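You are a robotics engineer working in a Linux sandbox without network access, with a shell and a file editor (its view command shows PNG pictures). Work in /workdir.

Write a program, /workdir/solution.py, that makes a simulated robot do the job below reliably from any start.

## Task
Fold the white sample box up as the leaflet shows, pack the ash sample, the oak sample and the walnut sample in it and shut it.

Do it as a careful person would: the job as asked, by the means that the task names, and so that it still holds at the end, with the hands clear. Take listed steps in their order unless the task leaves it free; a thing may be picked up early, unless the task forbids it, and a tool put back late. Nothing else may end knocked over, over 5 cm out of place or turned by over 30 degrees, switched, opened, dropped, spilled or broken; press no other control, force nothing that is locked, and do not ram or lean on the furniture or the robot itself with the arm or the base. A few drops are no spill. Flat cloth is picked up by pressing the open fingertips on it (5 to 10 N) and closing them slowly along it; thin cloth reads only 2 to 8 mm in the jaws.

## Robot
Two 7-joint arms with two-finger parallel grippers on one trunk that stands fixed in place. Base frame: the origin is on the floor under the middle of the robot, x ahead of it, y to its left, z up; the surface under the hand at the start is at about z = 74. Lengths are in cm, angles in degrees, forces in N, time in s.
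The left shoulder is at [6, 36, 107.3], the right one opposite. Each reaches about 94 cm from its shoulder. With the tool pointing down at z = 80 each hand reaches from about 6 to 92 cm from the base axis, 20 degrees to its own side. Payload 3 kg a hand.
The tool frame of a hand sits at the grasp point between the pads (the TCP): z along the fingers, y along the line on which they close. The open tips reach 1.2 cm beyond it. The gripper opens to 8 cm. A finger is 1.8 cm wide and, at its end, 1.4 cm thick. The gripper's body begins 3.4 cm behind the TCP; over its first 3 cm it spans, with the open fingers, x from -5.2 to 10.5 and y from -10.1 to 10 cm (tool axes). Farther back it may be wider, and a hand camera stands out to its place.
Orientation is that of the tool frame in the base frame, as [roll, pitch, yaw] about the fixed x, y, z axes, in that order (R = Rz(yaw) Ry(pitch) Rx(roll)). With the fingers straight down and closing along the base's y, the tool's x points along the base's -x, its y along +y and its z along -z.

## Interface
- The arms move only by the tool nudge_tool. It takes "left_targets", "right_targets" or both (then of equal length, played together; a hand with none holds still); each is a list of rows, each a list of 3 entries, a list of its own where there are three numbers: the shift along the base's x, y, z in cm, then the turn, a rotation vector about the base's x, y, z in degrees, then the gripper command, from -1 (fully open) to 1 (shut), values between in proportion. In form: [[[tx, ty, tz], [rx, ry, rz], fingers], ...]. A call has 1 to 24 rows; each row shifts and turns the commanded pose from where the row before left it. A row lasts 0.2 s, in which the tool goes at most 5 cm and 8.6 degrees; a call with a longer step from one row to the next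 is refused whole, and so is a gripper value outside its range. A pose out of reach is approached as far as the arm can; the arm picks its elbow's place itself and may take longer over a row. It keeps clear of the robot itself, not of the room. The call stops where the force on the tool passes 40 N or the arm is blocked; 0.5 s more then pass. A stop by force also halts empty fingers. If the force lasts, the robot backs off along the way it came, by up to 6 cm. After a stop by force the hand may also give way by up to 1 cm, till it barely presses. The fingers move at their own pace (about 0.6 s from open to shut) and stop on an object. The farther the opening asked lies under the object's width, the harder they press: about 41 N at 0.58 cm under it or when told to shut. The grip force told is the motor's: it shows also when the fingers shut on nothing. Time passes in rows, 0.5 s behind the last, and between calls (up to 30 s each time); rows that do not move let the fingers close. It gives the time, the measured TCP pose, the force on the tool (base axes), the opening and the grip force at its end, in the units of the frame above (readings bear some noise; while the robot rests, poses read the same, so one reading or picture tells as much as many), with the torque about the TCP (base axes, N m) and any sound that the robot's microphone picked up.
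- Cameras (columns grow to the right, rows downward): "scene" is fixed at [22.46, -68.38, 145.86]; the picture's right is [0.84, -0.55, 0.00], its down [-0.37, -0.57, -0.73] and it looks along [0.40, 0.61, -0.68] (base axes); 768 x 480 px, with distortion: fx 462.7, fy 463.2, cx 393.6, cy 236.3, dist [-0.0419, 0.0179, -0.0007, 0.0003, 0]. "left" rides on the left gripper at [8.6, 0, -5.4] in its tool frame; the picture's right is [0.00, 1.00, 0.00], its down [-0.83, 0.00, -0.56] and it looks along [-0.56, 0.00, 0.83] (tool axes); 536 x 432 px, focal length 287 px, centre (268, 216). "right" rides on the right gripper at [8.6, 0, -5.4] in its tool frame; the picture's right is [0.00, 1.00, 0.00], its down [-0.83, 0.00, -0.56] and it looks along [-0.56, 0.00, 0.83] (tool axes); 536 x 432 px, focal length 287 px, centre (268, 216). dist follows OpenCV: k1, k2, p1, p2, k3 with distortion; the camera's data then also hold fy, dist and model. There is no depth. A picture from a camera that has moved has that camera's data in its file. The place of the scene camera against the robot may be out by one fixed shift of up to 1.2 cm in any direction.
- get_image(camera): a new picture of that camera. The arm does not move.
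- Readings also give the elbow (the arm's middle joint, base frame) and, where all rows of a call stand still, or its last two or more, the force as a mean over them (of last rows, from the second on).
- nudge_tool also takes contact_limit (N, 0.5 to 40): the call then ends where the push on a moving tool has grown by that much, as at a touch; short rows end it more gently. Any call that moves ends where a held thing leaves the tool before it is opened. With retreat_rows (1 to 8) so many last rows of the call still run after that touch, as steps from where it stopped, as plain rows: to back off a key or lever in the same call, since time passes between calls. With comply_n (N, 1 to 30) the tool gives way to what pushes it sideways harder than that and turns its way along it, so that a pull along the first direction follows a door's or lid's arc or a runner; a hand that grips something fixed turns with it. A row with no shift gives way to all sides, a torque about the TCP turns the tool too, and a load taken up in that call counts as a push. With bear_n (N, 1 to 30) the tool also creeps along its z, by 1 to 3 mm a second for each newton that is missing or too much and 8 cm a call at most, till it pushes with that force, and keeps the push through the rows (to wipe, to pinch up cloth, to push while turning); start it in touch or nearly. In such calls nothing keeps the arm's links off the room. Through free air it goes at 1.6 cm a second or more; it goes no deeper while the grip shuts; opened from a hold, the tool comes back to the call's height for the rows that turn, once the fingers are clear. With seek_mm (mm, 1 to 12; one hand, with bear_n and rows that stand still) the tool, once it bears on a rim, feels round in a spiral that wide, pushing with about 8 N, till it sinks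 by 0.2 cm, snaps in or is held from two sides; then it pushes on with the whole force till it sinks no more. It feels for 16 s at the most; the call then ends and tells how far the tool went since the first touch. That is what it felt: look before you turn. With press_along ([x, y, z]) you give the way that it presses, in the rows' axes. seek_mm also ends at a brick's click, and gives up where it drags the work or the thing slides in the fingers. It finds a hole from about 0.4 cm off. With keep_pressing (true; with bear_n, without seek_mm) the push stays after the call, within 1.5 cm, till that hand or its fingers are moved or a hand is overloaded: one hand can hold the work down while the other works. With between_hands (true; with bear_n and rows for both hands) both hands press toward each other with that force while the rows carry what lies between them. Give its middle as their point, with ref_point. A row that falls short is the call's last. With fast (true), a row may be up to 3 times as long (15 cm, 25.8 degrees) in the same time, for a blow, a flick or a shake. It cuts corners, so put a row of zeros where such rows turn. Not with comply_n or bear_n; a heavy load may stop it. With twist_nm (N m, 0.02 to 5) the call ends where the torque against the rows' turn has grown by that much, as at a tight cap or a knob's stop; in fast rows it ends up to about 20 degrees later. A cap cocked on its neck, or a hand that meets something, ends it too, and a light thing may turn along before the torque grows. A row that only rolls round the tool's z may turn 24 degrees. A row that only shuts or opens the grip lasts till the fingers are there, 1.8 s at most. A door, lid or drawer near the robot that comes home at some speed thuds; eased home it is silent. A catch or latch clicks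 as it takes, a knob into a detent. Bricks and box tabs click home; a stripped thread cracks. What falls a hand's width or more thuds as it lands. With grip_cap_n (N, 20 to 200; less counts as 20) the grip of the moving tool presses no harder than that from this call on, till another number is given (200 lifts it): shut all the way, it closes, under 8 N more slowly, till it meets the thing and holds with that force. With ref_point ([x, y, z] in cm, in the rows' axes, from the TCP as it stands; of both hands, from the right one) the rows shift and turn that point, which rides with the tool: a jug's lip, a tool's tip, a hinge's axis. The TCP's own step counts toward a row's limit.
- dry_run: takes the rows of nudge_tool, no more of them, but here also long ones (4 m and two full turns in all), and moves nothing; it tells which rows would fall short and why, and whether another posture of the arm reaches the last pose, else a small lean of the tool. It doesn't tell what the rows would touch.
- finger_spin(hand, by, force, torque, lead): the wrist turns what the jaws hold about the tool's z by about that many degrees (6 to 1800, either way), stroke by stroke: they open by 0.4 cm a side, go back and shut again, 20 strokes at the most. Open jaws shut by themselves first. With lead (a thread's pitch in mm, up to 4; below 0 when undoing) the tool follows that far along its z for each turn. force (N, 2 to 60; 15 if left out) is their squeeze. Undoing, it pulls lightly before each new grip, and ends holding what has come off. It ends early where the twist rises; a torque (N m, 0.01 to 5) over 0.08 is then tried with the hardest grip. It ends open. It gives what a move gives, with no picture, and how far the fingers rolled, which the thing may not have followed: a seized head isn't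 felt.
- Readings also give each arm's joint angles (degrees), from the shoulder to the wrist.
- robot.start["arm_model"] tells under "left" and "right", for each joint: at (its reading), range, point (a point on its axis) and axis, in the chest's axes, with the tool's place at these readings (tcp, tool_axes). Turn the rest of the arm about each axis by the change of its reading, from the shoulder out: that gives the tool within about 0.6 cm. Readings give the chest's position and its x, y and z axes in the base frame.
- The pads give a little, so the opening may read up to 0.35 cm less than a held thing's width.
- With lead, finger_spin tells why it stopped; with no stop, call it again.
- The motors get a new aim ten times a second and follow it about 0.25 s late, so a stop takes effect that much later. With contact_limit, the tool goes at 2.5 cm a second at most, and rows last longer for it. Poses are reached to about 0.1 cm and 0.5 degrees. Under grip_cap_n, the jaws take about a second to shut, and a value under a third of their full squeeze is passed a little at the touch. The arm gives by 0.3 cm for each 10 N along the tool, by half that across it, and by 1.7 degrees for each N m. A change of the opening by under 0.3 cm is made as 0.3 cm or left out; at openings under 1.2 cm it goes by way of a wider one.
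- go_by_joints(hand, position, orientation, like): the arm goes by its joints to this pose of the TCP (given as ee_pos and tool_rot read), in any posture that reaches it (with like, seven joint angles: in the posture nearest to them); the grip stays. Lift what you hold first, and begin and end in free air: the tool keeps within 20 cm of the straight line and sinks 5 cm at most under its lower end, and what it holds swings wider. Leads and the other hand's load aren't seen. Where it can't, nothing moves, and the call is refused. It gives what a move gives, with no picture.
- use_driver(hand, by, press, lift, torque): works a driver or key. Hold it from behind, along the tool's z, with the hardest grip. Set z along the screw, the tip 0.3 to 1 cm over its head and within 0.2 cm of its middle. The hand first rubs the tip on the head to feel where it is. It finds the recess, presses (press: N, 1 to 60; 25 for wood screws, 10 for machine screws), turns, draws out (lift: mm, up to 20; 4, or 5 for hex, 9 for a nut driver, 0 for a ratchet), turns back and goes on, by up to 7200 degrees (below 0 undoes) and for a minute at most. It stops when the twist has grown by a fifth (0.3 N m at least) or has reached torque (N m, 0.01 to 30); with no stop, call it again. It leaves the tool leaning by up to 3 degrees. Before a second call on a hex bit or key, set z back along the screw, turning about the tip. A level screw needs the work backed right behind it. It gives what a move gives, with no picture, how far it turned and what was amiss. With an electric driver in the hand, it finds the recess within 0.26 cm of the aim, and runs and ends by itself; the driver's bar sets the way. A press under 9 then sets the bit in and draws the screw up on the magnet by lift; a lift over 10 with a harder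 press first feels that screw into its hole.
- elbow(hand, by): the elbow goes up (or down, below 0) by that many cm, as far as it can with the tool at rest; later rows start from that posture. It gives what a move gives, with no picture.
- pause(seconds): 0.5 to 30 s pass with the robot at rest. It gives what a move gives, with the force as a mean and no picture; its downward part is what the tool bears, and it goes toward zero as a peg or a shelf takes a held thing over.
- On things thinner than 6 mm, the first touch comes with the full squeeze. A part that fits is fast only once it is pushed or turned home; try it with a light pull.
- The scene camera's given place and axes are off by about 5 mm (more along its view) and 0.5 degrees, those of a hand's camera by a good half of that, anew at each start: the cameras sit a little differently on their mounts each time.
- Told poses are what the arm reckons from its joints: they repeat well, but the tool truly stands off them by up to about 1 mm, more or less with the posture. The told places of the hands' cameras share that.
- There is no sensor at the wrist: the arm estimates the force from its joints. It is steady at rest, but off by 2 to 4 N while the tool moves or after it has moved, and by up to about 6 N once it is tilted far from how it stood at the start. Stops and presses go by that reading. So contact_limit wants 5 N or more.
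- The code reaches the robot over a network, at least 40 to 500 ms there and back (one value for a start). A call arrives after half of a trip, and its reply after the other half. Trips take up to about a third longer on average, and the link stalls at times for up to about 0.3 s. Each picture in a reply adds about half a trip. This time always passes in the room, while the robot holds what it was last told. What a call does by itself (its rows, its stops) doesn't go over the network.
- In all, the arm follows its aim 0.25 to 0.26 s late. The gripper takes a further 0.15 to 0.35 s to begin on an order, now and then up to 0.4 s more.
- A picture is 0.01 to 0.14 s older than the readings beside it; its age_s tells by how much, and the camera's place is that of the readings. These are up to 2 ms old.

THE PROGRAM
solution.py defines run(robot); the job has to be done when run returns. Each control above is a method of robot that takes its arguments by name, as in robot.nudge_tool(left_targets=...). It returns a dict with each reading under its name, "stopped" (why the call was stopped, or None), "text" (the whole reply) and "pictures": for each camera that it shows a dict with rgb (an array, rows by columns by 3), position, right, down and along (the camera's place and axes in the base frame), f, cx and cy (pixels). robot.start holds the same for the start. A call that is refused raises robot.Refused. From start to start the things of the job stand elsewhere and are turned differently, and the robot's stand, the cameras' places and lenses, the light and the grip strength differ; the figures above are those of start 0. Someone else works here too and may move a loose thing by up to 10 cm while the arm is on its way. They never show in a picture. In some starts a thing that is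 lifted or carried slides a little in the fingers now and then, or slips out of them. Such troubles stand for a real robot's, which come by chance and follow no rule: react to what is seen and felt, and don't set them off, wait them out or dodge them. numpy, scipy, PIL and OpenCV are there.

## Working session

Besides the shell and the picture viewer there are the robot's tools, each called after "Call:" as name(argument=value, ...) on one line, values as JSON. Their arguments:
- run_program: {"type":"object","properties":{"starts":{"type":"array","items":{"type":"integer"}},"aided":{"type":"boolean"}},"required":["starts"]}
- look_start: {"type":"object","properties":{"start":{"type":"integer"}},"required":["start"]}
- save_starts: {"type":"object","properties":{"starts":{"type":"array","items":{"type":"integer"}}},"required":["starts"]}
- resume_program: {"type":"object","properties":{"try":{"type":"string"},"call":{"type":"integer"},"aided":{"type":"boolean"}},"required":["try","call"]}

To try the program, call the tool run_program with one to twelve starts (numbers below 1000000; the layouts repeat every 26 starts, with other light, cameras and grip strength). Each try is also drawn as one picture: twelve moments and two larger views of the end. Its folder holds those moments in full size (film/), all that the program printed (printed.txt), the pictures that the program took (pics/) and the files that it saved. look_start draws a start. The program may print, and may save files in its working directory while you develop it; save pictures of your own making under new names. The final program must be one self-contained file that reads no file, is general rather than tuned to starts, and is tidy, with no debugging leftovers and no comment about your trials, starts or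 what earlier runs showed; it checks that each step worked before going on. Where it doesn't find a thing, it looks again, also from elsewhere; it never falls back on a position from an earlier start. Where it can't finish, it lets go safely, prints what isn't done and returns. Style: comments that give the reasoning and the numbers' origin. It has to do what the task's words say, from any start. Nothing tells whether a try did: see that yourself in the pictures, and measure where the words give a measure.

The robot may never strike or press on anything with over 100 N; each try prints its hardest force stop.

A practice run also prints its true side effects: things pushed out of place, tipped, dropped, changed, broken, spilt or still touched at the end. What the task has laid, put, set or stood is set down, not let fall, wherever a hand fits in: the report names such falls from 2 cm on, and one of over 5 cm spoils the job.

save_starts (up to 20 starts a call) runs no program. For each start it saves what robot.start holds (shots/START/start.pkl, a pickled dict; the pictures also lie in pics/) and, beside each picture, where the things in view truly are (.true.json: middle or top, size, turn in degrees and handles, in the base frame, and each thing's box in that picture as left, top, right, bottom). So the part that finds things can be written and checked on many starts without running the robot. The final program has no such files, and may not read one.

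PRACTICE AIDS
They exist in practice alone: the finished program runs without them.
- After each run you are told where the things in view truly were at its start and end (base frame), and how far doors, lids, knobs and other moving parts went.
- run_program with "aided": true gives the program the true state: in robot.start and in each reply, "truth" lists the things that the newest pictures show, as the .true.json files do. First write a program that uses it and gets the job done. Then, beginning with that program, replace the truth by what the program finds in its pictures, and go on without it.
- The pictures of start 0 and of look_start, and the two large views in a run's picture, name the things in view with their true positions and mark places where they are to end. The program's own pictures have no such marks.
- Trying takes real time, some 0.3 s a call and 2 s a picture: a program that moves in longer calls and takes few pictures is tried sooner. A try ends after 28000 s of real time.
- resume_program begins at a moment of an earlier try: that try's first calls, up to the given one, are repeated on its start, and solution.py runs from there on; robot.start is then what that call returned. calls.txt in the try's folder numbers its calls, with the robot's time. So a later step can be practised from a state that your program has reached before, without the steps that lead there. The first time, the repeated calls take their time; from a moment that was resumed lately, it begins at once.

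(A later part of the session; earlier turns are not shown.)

```bash
cd /workdir && ls && ls src dev runs | head -120 && wc -l src/*.py
```

```text
__pycache__
dev
pics
runs
shots
solution.py
src
src_v049
src_v058
start0
v
dev:
aid.py
base0.py
base1.py
both.py
both2.py
brings.py
cal.py
calls.py
dims.py
ed.py
fitik.py
fits.py
geo.py
jumps.py
kin.py
logw.py
mk.sh
mock.py
mock2.py
mont.py
motion.py
movers.py
passes.py
rect.py
refit.py
rf.py
rf2.py
selfc.py
showlog.py
steps.py
sw2.py
swiv.py
t1.py
top.py
top2.py
top3.py
tr.sh
vt.py
wrap.py
wt.py
x1.py
x2.py
x3.py
x_drop.py

runs:
003_start4
004_start6
005_start6
006_start6
007_start6
008_start6
009_start6
010_start10
011_start10
012_start10
013_start10
014_start10
015_start10
016_start10
017_start10
018_start10
019_start10
020_start10
021_start10
022_start10
023_start10
024_start10
025_start10
026_start10
027_start10
028_start10
029_start10
030_start10
031_start10
032_start10
033_start10
034_start10
035_start10
036_start10
037_start10
038_start10
039_start10
040_start0
040_start1
040_start18
040_start8
041_start0
041_start1
042_start0
043_start1
043_start18
044_start1
044_start18
045_start18
046_start18
047_start18
048_start18
049_start18
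050_start18
051_start18
052_start18
053_start0
053_start1
053_start2
053_start3
054_start2
054_start4
054_start5
054_start6
055_start10
055_start7
055_start8
055_start9
056_start11
056_start12
056_start13
056_start14
056_start15
   64 src/a_base.py
  231 src/b_model.py
  311 src/c_vision.py
  172 src/d_motion.py
  787 src/e_job.py
   12 src/mk.py
 1577 total
```

```bash
cd /workdir && cat src/a_base.py src/b_model.py
```

```text
"""Fold the white sample box as its leaflet shows, pack the three wood samples and shut it.

Lengths are in cm, angles in degrees and forces in N. The box frame has its origin on the table under the
middle of the box's floor. Y points to the front wall, X to the side that lies farther from the robot.
"""
import itertools
import math

import cv2
import numpy as np
from scipy import ndimage, optimize, spatial
from scipy.spatial.transform import Rotation

X, Y, Z = np.eye(3)
TABLE = 74.0  # height of the table top, from the task


class Stuck(Exception):
    """A step that could not be done."""


class Blocked(Exception):
    """A hand met something on its way; worth a new look and another try."""


def vec(*parts):
    return np.array(parts, float)


def norm(v):
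    return np.linalg.norm(v, axis=-1)


def unit(v):
    return v / (norm(v)[..., None] + 1e-9)


def sind(angle):
    return np.sin(np.radians(angle))


def cosd(angle):
    return np.cos(np.radians(angle))


def wrap(angle, period=360):
    return (angle + period / 2) % period - period / 2


def turning(axis, angles):
    """Rotation matrices about a unit axis, for one angle or an array of them."""
    cross = np.cross(np.eye(3), axis)
    angles = np.asarray(angles, float)[..., None, None]
    return np.eye(3) + sind(angles) * cross + (1 - cosd(angles)) * (cross @ cross)


def arc(out, length, angle):
    """Where the end of a strip is, from its crease, when it has been raised from the direction `out`."""
    return length * (out * cosd(angle) + Z * sind(angle))


def span(half, step):
    """Values from -half to half."""
    return step * np.arange(-round(half / step), round(half / step) + 1)


# ---------------------------------------------------------------------------------------------------------
# The things: the box as a tree of hinged panels, and a sample as a block
# ---------------------------------------------------------------------------------------------------------

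CARD = 0.3  # thickness of the card; the creases turn about its middle


def both_sides(name, parent, outline):
    """A panel of the far side and its mirror image on the near side."""
    return {f'{side} {name}': (parent.format(side), [(sign * x, y) for x, y in outline])
            for side, sign in (('far', 1), ('near', -1))}


# Each panel's parent and its outline on the flat blank, measured in pictures. An outline begins with the
# two ends of the panel's crease.
PANELS = {
    **both_sides('side', 'floor', [(9.15, -8.32), (9.15, 8.32), (14.15, 8.32), (14.15, -8.32)]),
    **both_sides('back ear', '{} side', [(9.55, -8.32), (13.97, -8.32), (13.97, -12), (12.93, -14.07), (9.55, -14.07)]),
    **both_sides('front ear', '{} side', [(9.55, 8.32), (13.97, 8.32), (13.97, 12.3), (12.93, 14.35), (9.55, 14.35)]),
    'front wall': ('floor', [(-9.25, 8.66), (9.25, 8.66), (9.25, 13.56), (-9.25, 13.56)]),
    'wall top': ('front wall', [(-8.95, 13.56), (8.95, 13.56), (8.95, 14.24), (-8.95, 14.24)]),
    'inner wall': ('wall top', [(-8.98, 14.24), (8.98, 14.24), (8.68, 18.95), (-8.68, 18.95)]),
    'back wall': ('floor', [(-9.15, -8.66), (9.15, -8.66), (9.15, -13.56), (-9.15, -13.56)]),
    'lid': ('back wall', [(-8.69, -13.56), (8.69, -13.56), (8.69, -29.86), (-8.69, -29.86)]),
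    **both_sides('wing', 'lid', [(8.69, -29.4), (8.69, -14.05), (10.5, -14.88), (11.9, -16.68), (12.9, -18.75),
                                 (12.9, -27.73)]),
    'flap': ('lid', [(-8.3, -29.86), (8.3, -29.86), (7.15, -34.08), (-7.15, -34.08)]),
}
FLOOR = [(9.15, 8.66), (9.15, -8.66), (-9.15, -8.66), (-9.15, 8.66)]


class Edge:
    """A straight edge of a flat, convex face, with marks along it to be compared with pictures."""

    def __init__(self, a, b, inside):
        self.middle, self.length = (a + b) / 2, norm(b - a)
        self.along = (b - a) / self.length
        inward = inside - a - self.along * ((inside - a) @ self.along)
        self.inward = inward / norm(inward)
        n = round(self.length)
        points = a + np.outer(np.arange(n) + 0.5, b - a) / max(n, 1)
        points = points[(points[:, 1] < 18.9) | (np.abs(np.abs(points[:, 0]) - 5.1) > 2)]  # not across the two tabs
        # A mark is a point on the edge and two helpers, just along the edge and just inside the face.
        self.marks = points[:, None] + 0.1 * np.array([0 * a, self.along, self.inward])


def edges(outline, z):
    corners = np.c_[outline, np.full(len(outline), z)]
    return [Edge(a, b, corners.mean(0)) for a, b in zip(corners, np.roll(corners, -1, 0))]


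def carried(frame, marks):
    rotation, shift = frame
    return np.einsum('nij,mkj->nmki', rotation, marks, optimize=True) + shift[:, None, None]


class Thing:
    """A thing on the table. Its state is x, y, turn and whatever else its kind needs."""

    NAMES = ['x', 'y', 'turn']

    def __init__(self, *state):
        self.state = np.zeros(len(self.NAMES))
        self.state[:len(state)] = state

    def __getitem__(self, name):
        return self.state[self.NAMES.index(name)]

    def __setitem__(self, name, value):
        self.state[self.NAMES.index(name)] = value

    @property
    def centre(self):
        return vec(self['x'], self['y'], TABLE)

    @property
    def axes(self):
        return turning(Z, self['turn'])

    def point(self, local):
        return self.centre + np.asarray(local, float) @ self.axes.T

    def local(self, point):
        return (point - self.centre) @ self.axes

    def copy(self):
        return type(self)(*self.state)

    def varied(self, shifts):
        """All the states that the given shifts of single values combine to."""
        grid = np.stack(np.meshgrid(*shifts.values(), indexing='ij'), -1).reshape(-1, len(shifts))
        states = np.tile(self.state, (len(grid), 1))
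        states[:, [self.NAMES.index(name) for name in shifts]] += grid
        return states

    @staticmethod
    def frame(states):
        return turning(Z, states[:, 2]), np.c_[states[:, :2], np.full(len(states), TABLE)]


EDGES = {'floor': edges(FLOOR, CARD / 2), **{name: edges(PANELS[name][1], CARD / 2) for name in PANELS}}


def is_cut(panel, edge):
    """Whether the card ends at this edge of a panel, rather than going on in a crease."""
    return all(norm(edge.middle - EDGES[name][0].middle) > 0.6 for name in PANELS if panel in (name, PANELS[name][0]))


def with_riders(panels):
    """The panels and all that hang on them."""
    moving = list(panels)
    for name, (parent, _) in PANELS.items():
        if parent in moving:
            moving.append(name)
    return moving


class Box(Thing):
    NAMES = Thing.NAMES + list(PANELS)
    TOLERANCE = 0.17  # how far an edge may be from its mark
    # All the marks on the flat blank, the panel that each is on, and whether it's on a cut edge
    MARKS, OWNER, CUT = map(np.array, zip(*[(mark, panel, is_cut(panel, edge))
                                            for panel in EDGES for edge in EDGES[panel] for mark in edge.marks]))

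    def expect(self, angles):
        for name, angle in angles.items():
            self[name] = angle

    def encloses(self, points):
        """Whether points lie between the walls."""
        return np.all(np.abs(self.local(points)[..., :2]) < (9.4, 8.8), -1)

    def lid_slope(self):
        """The angle over the table at which the lid's end stands from the back wall's foot."""
        _, back, up = arc(Y, 4.9, self['back wall']) + arc(Y, 16.3, self['back wall'] + self['lid'])
        return math.degrees(math.atan2(up, back))

    def front_strip(self):
        """How far the inner wall's free edge is from the front wall's foot, and at what angle over the table."""
        angles = np.cumsum([self['front wall'], self['wall top'], self['inner wall']])
        _, out, up = sum(arc(Y, length, angle) for length, angle in zip((4.9, 0.68, 4.71), angles))
        return math.hypot(out, up), math.degrees(math.atan2(up, out))

    def frames(self, states):
        """For each panel, the rotations and shifts that carry it from the flat blank to its place."""
        frames = {'floor': self.frame(states)}
        for i, (name, (parent, _)) in enumerate(PANELS.items()):
            crease = EDGES[name][0]
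            fold = turning(np.cross(crease.inward, Z), states[:, 3 + i])
            rotation, shift = frames[parent]
            offset = crease.middle - fold @ crease.middle
            frames[name] = rotation @ fold, shift + np.einsum('nij,nj->ni', rotation, offset)
        return frames

    def marks(self, states, eye, chosen=True):
        """The chosen marks, on the faces that their panels turn to the eye."""
        marks = []
        for panel, (rotation, shift) in self.frames(states).items():
            points = carried((rotation, shift), self.MARKS[chosen & (self.OWNER == panel)])
            normal = rotation[:, None, None, :, 2]
            side = np.sign(np.sum((eye - points[:, :1, :1]) * normal, -1, keepdims=True))
            marks.append(points + side * normal * CARD / 2)
        return np.concatenate(marks, 1)

    def hides(self, points, eye):
        """Which of the points lie behind a panel."""
        hidden = np.zeros(len(points), bool)
        for panel, (rotation, shift) in self.frames(self.state[None]).items():
            start, ends = (eye - shift[0]) @ rotation[0], (points - shift[0]) @ rotation[0]
            share = (start[2] - CARD / 2) / (start[2] - ends[:, 2] + 1e-9)
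            hits = start + share[:, None] * (ends - start)
            inside = np.all([(hits - edge.middle) @ edge.inward > -0.1 for edge in EDGES[panel]], 0)
            hidden |= inside & (share > 0) & (share < 1)
        return hidden

    def showing(self, eye):
        """Which marks can be made out. White on white can't: beside them must be the room, or the card's cut edge."""
        point, ahead, inside = self.marks(self.state[None], eye)[0].transpose(1, 0, 2)
        sight, inward = unit(point - eye), unit(inside - point)
        across = unit(np.cross(sight, ahead - point))
        beside = point - 1.5 * CARD * across * np.sign(np.sum(across * inward, 1, keepdims=True))
        cut_shows = self.CUT & (CARD * np.sum(sight * inward, 1) > norm(point - eye) / 150)  # two pixels wide or more
        face_shows = np.abs(np.sum(across * inward, 1)) > 0.07  # not seen edge on
        return face_shows & ~self.hides(point, eye) & (cut_shows | ~self.hides(eye + 5 * (beside - eye), eye))

    @staticmethod
    def contrast(step):
        """How much whiter a face is than what lies beside it: the table and the card's cut edges are brown.

        From wood to card, the logarithm of blue over red rises by about 0.5. Half of that counts in full.
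        """
        return step @ vec(-1, 0.35, 1) / 0.25


class Sample(Thing):
    NAMES = Thing.NAMES + ['ground']  # the height of what it lies on
    TOLERANCE = 0.25
    SIZE = vec(11, 4, 1.7)
    EDGES = edges([(5.5, 2), (-5.5, 2), (-5.5, -2), (5.5, -2)], SIZE[2])

    def marks(self, states, eye, chosen=slice(None)):
        """Marks round the top, and again round the whole outline, which runs along the foot of the sides in sight."""
        top = carried(self.frame(states), np.concatenate([edge.marks for edge in self.EDGES])) + self['ground'] * Z
        facing = np.sum((eye - top[:, :, :1]) * (top[:, :, :1] - top[:, :, 2:]), -1, keepdims=True) > 0
        return np.concatenate([top, top - facing * Z * self.SIZE[2]], 1)[:, chosen]

    @property
    def rim(self):
        return self.point([edge.middle + edge.along * edge.length * k for edge in self.EDGES for k in span(0.5, 0.1)])

    def around(self, half_x, half_y):
        """States within so many cm of this one, turned every way."""
        return self.varied({'x': span(half_x, 0.8), 'y': span(half_y, 0.8), 'turn': np.arange(0, 180, 10)})

    @property
    def centre(self):
        return vec(self['x'], self['y'], TABLE + self['ground'])

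    def gap(self, points):
        """How far points are from the sample, seen from above."""
        return norm(np.maximum(np.abs(self.local(points)) - self.SIZE / 2, 0)[..., :2])

    def showing(self, eye):
        return np.ones(2 * sum(len(edge.marks) for edge in self.EDGES), bool)

    @staticmethod
    def contrast(step):
        """Any change of colour counts: a sample may be lighter or darker than what it lies on."""
        return norm(step) / 0.25
```

```bash
cd /workdir && cat src/e_job.py | sed -n 1,330p
```

```text
# ---------------------------------------------------------------------------------------------------------
# The job
# ---------------------------------------------------------------------------------------------------------

# Samples are carried no higher than they must be, in case they slip: 1 cm over one another or over the front wall.
LOW, HIGH = 2.8 * Z, 6.0 * Z


class Rim:
    """The free edge of a panel, and the poses in which a finger meets it.

    A flat panel offers nothing to get under. But the pad, pushed hard against the cut edge, takes it along
    by friction as it rises, and a crease that has been bent once keeps a little of the bend.
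    """

    def __init__(self, job, hand, crease, out, length, yaw, lean=(0, 0), opening=OPEN):
        self.job, self.hand, self.crease, self.out, self.length = job, hand, vec(*crease, 0), out, length
        self.yaw, self.lean, self.opening = yaw, vec(*lean), opening
        facing = out @ Pose(out, yaw).axes
        if abs(facing[1]) > 0.5:
            # The outer finger's pad does the work. A slight outward tilt keeps the inner finger off the card.
            self.part, self.tilt = vec(0, facing[1] * opening / 2, TIP), 2.5
        else:
            self.part, self.tilt = vec(-facing[0] * FINGER_HALF_WIDTH, 0, TIP), 0.0
        # Only the lower corner of a leaning pad reaches down beside the flat card, so that corner has to lead.
        self.skew = -5 * np.sign(np.cross(Z, vec(*lean, 0)) @ out)

    def pose(self, offset, tilt):
        lean = turning(Z, self.skew)[:2, :2] @ (self.lean + tilt * self.out[:2])
        return self.job.at(self.crease + offset, self.yaw + self.skew, lean, self.part)

    def beside(self):
        return self.pose(self.out * (self.length + 0.6), self.tilt)

    def meeting(self, angle, off=0.0, tilt=0.0, overlap=0.9):
        """The finger's face meets the edge, `overlap` cm from its tip. Once the panel is steeper, the tip meets it."""
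        steep = max(angle, 90 - tilt)
        edge = Z * CARD / 2 + arc(self.out, self.length, angle) + arc(self.out, CARD / 2, angle - 90)
        return self.pose(edge - arc(self.out, overlap, steep) + arc(self.out, off, steep - 90), tilt)

    def touch_down(self, over):
        """Sets the finger on the table beside the edge."""
        if not self.hand.go(self.beside() + 0.9 * Z, self.opening, over):
            raise Blocked
        self.hand.feel_down(self.beside(), 0.5)
        if 'left_still pressing with' not in self.hand.reply:  # a jolt ends the other hand's hold
            raise Blocked
        self.hand.move(self.hand.pose + -0.05 * Z)  # the card is only 0.3 cm thick, so every tenth counts

    def prise(self, push, angles):
        """Pushes on the edge and rises along its arc. Tells whether the edge still pushed back at the end."""
        hand, out, radius = self.hand, self.job.box.axes @ self.out, self.length
        idle = hand.read('wrist_force') @ out
        hand.move(hand.pose + -1.0 * out, step=0.12, contact_limit=7)  # a jolt here would overload the other hand
        if not hand.press(push, -out, settle=6):
            raise Blocked
        for start, end in zip((0, *angles), angles):
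            # The push is kept up by creeping, which has to keep pace: under 1 cm a second while the edge is low.
            pace = (0.14 if end <= 30 else 0.25) * (radius / 4.5) ** 0.6
            steps = np.linspace(start, end, math.ceil(radius * math.radians(end - start) / pace) + 1)[1:]
            crease = hand.pose + -arc(out, radius, start)
            if not hand.press(push, -out, *[crease + arc(out, radius, angle) for angle in steps]):
                raise Blocked
            held = hand.read('wrist_force') @ out - idle > 0.4 * push
            if not held and push > 12:  # gentler pushes are lost in the force reading's error
                break
        return held

    def back_off(self):
        self.hand.move(self.beside().at_height(self.hand.pose.p[2]), step=1.5)

    def break_crease(self):
        """A crease resists most at about 15 degrees. A hard pass beyond that leaves the edge off the table."""
        for over in (11, 0):
            self.touch_down(over)
            held = self.prise(15, (15, 29))
            self.back_off()
            if held:
                return
        raise Blocked

    def lift(self):
        """Raises the flat panel to about 50 degrees and stays on it."""
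        if self.job.box.point(self.crease + self.length * self.out)[0] < self.job.edge - 0.8:
            self.tilt = 10  # the pad can lean in under an edge that overhangs the table
            if not self.hand.go(self.beside() + -0.7 * Z, self.opening):
                raise Blocked
        else:
            self.break_crease()
            self.touch_down(0)
        self.prise(10, (25, 48))

    def meet(self, angle):
        """Sets the finger behind a panel that already stands up."""
        self.tilt = 0.0
        if not self.hand.go(self.meeting(angle, 1.0), self.opening):
            raise Blocked

    def fold(self, start, goal, seconds, tilt=0.0):
        """Pushes the panel over, holds it there, and follows it back.

        A crease springs back to half of the fold, or to 0.6 of it after being held for 12 s.
        """
        way = [self.meeting(start + share * (goal - start), 0, self.tilt + share * (tilt - self.tilt))
               for share in np.linspace(0, 1, 12)]
        if self.hand.move(*way, step=0.7, contact_limit=20) and seconds:
            self.hand.wait(seconds)
        self.hand.move(*[self.meeting(angle, 0.7, tilt) for angle in np.linspace(goal, 0.5 * goal, 6)], step=1.5)


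class Job:
    # The lowest corners of the hand's body and of its camera, in the tool's frame
    HAND = np.array([(x, y, -3.4) for x in (-3.2, 3.2) for y in span(10, 2.5)]
                    + [(-5.2, 0, -4.3), (10.5, -2, -3.6), (10.5, 2, -3.6)])

    def __init__(self, robot):
        self.left, self.right = Hand(robot, 'left'), Hand(robot, 'right')
        self.box = self.edge = self.obstacles = self.work_x = self.work_y = None
        self.samples = []

    def at(self, point, yaw, lean=(0, 0), part=(0, 0, TIP)):
        """The pose that puts a part of the hand, by default the fingertips, at a point of the box's frame."""
        return Pose(self.box.point(point), yaw + self.box['turn'], self.box.axes[:2, :2] @ lean).by(part)

    def achieve(self, what, done, act, check, tries=4):
        """Acts and checks until it's done."""
        for _ in range(tries):
            if done():
                return
            try:
                act()
            except Blocked:
                pass  # something wasn't where it had been seen, which the check will show
            check()
        if not done():
            raise Stuck(what)

    # ----- Looking ---------------------------------------------------------------------------------------

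    def survey(self):
        """Finds the blank, the table's edge and what stands behind the blank."""
        for shift in (0, -3, 4):
            near, far = [], []
            for hand, x in ((self.right, 45.5), (self.left, 41.5)):
                for views, place in ((far, (68, 21, 104)), (near, (x, 21, 108))):
                    hand.go(Pose(vec(1, hand.side, 1) * place + vec(shift, 0, abs(shift))), OPEN)
                    views.append(hand.view())
            self.box = find_blank(near + far)
            self.edge = find_table_edge(near, self.box)
            if self.edge and max(agreement([view], self.box) for view in near + far) > 0.5:
                break
        else:
            raise Stuck('finding the blank and the edge of the table')
        self.obstacles = spatial.KDTree(np.r_[find_obstacles(far, self.box, self.edge), [[200, 0]]])
        # The near side and wing are best lifted where they overhang the table, by 3 and 2 cm. If that
        # would cramp the arms, they lie on it instead, with room for a finger beside them.
        self.work_x = self.edge + (10.8 if self.edge > 41 else 17.5)
        self.work_y = np.interp(self.work_x, (58, 65), (-4, 0))  # the left hand has to reach across to the lid

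    def has_room(self, pose, opening, samples):
        """Whether the hand fits in there. The leaflet leans back by over 0.4 cm for each cm of height."""
        fingers = [(x, sign * (opening / 2 + y), TIP) for x in (-0.9, 0.9) for y in (0, 1.7) for sign in (-1, 1)]
        points = pose.p + np.r_[fingers, self.HAND] @ pose.axes.T
        heights = points[:, 2] - TABLE
        return (heights[len(fingers):].min() > 1.0
                and self.obstacles.query((points - 0.4 * np.outer(heights, X))[:, :2])[0].min() > 1.0
                and all(np.all(sample.gap(points[heights < 2.5]) > 0.4) for sample in samples))

    def fit(self, views, panels=()):
        """Brings the model up to date: its place and the angles of the given panels. Tells whether it fits."""
        box = find_box(views, self.box, panels)
        self.box = box or self.box
        return box is not None

    def views(self, hand, y, height, lean):
        """Pictures of the box from two places 14 cm apart, with the camera 8.6 cm farther out than `y`.

        A hand that leans outward sees farther along the box.
        """
        poses = [self.at((x, y, height), hand.outward, (0, lean * hand.side)) for x in (7, -7)]
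        first, second = sorted(poses, key=lambda pose: norm(pose.p - hand.pose.p))
        hand.go(first, OPEN)
        view = hand.view()
        hand.move(second)
        return [view, hand.view()]

    def look(self, hand, y, *panels, height=19, lean=0, also=()):
        """Finds the box and the angles of the given panels, if need be from farther back and higher up."""
        for back, up in ((0, 0), (5, 6), (10, 12)):
            if self.fit([*self.views(hand, y + back * hand.side, height + up, lean), *also], panels):
                return
        raise Stuck('finding the box again')

    def overlook(self):
        """Finds the flat blank again, from high enough to see all of it."""
        for y in (0, -12):
            self.right.go(Pose(self.box.point((0, -7, 32)) + vec(-9, y, 0)), over=32)
            if self.fit([self.right.view()]):
                return
        raise Stuck('finding the blank again')

    def calibrate(self):
        """Finds how the cameras really sit, from views of the flat blank with the hands turned two ways."""
        for _ in range(3):
            views = []
            for hand, across, along in ((self.right, -12, -25), (self.left, 0, 12)):
                for pose in (self.at((-9, across, 30), 0), self.at((0, along, 22), hand.outward)):
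                    hand.go(pose, OPEN)
                    views.append(hand.view())
                hand.withdraw()
            calibrate(views, self.box, [self.left.mount, self.right.mount])
            if min(agreement([view], self.box) for view in views) > 0.55:
                return
            self.left.mount[:] = self.right.mount[:] = 0
            self.place_blank()  # the views disagree: the blank has been moved meanwhile
        raise Stuck('measuring the blank')

    def find_samples(self, packed=()):
        """Looks from more and more places until it has seen all the samples but those known to be in the box."""
        def plausible(sample, eye):
            """The foot of a wall can look like a sample that is half behind it."""
            hidden = self.box.hides(sample.rim, eye).mean() > 0.2
            return not hidden and all(other.gap(sample.centre) > 1 for other in packed)

        found = []
        for x, y in ((self.edge + 7.5, 22), (70, 16), (self.edge + 4, 12), (62, 30), (78, 20), (58, 8)):
            if len(packed) + len(found) < 3:
                self.left.go(Pose((x, y, TABLE + 29)), OPEN)
                view = self.left.view()
                seen = samples_in(view, Sample(self.edge + 29, 12).around(30, 36))
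                found = distinct(found + [sample for sample in seen if plausible(sample, view.eye)])
        self.samples = [*packed, *found][:3]
        if len(self.samples) < 3:
            raise Stuck('finding the samples')

    # ----- Making room -----------------------------------------------------------------------------------

    @staticmethod
    def grasp(sample):
        """Across the sample's middle, where it hangs level, with the fingertips 0.5 cm over what it lies on."""
        return Pose(sample.centre + (0.5 + TIP) * Z, wrap(sample['turn'] + 60, 180) - 60)

    def can_grasp(self, sample, others):
        grasp = self.grasp(sample)
        return self.left.reaches(grasp) and self.has_room(grasp, 5.6, others)

    def others(self, sample):
        return [other for other in self.samples if other is not sample]

    def is_parked(self, sample):
        """Clear of the blank's working place and of the finger that lifts its front wall."""
        return sample.rim[:, 1].min() > self.work_y + 23

    def parking_place(self, sample):
        """The free place nearest to the table's edge, just beside where the blank will lie."""
        others = self.others(sample)
        for x in np.arange(self.edge + 6, 82):
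            for y, turn in ((29.5, 90), (27, 0)):
                place = Sample(x + (0 if turn else 3.5), self.work_y + y, turn)
                if self.can_grasp(place, others) and all(other.gap(place.rim).min() > 4 for other in others):
                    return place
        return None

    def pick(self, sample):
        """Takes a sample, after a last look from just above it. Tells whether it's in the hand."""
        hand = self.left
        hand.go(self.grasp(sample) + 12 * Z, 5.6)
        seen = [new for new in samples_in(hand.view(), sample.around(1.6, 1.6))
                if abs(wrap(new['turn'] - sample['turn'], 180)) < 10 and norm(new.centre - sample.centre) < 2.5]
        if not seen:
            return False
        grasp = self.grasp(seen[0])
        grasp.yaw = hand.pose.yaw + wrap(grasp.yaw - hand.pose.yaw, 180)
        hand.move(grasp + 6 * Z)
        if hand.move(grasp, step=0.8, contact_limit=10):
            hand.move(opening=0, grip_cap_n=200)
            if self.holds_sample():
                return True
            hand.move(opening=5.6)
        hand.rise(11)
        return False

    def holds_sample(self):
        return self.left.opening == 0 and abs(self.left.width - 3.9) < 0.4

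    def carry(self, *way):
        """Tells whether the sample is still in the hand at the end of the way."""
        return all(self.left.move(pose, step=2.5) and self.holds_sample() for pose in way)

    def set_down(self, pose):
        """Lowers the sample till it touches, and lets go only if it lies flat there."""
        hand = self.left
        free = hand.move(pose + 1.0 * Z, step=1.0, contact_limit=10)
        if free and hand.move(pose + -0.15 * Z, step=0.3, contact_limit=6) or hand.pose.p[2] < pose.p[2] + 0.6:
            hand.move(opening=4.5)
            return True
        return False

    def bring(self, sample, *way):
        """Lifts a sample as high as the way begins and sets it down at its end, or back where it was if it can't.

        Tells whether it was lost on the way.
        """
        hand, (*via, goal) = self.left, way
        if not self.pick(sample):
            return False
        start = hand.pose
        done = self.carry(start.at_height(via[0].p[2]), *via) and self.set_down(goal)
        lost = not done and not self.holds_sample()
        if not done and not lost:
            self.carry(*[pose.at_height(via[-1].p[2] + 3.5) for pose in (hand.pose, start)])  # an end may hang down
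            self.set_down(start)
            hand.move(opening=4.5)
        hand.rise(11)
        return lost

    def way_out(self, sample):
        """The shortest slide that brings a sample to where it can be taken, even if it lags by a third."""
        others = self.others(sample)
        for length, angle in itertools.product(range(4, 19, 2), (165, 180, 150, 195, 135, 210, 120, 90, 240, 270)):
            way = length * vec(cosd(angle), sind(angle), 0)
            early, late, end = (Sample(*sample.state[:3] + share * way) for share in (1 / 3, 2 / 3, 1))
            on_table = end['x'] > self.edge + 6 and end['y'] < max(31, sample['y'])
            if (on_table and self.can_grasp(late, others) and self.can_grasp(end, others)
                    and all(other.gap(early.rim).min() > 0.3 for other in others)):
                return way
        return -6 * X  # it will shove another one along
```

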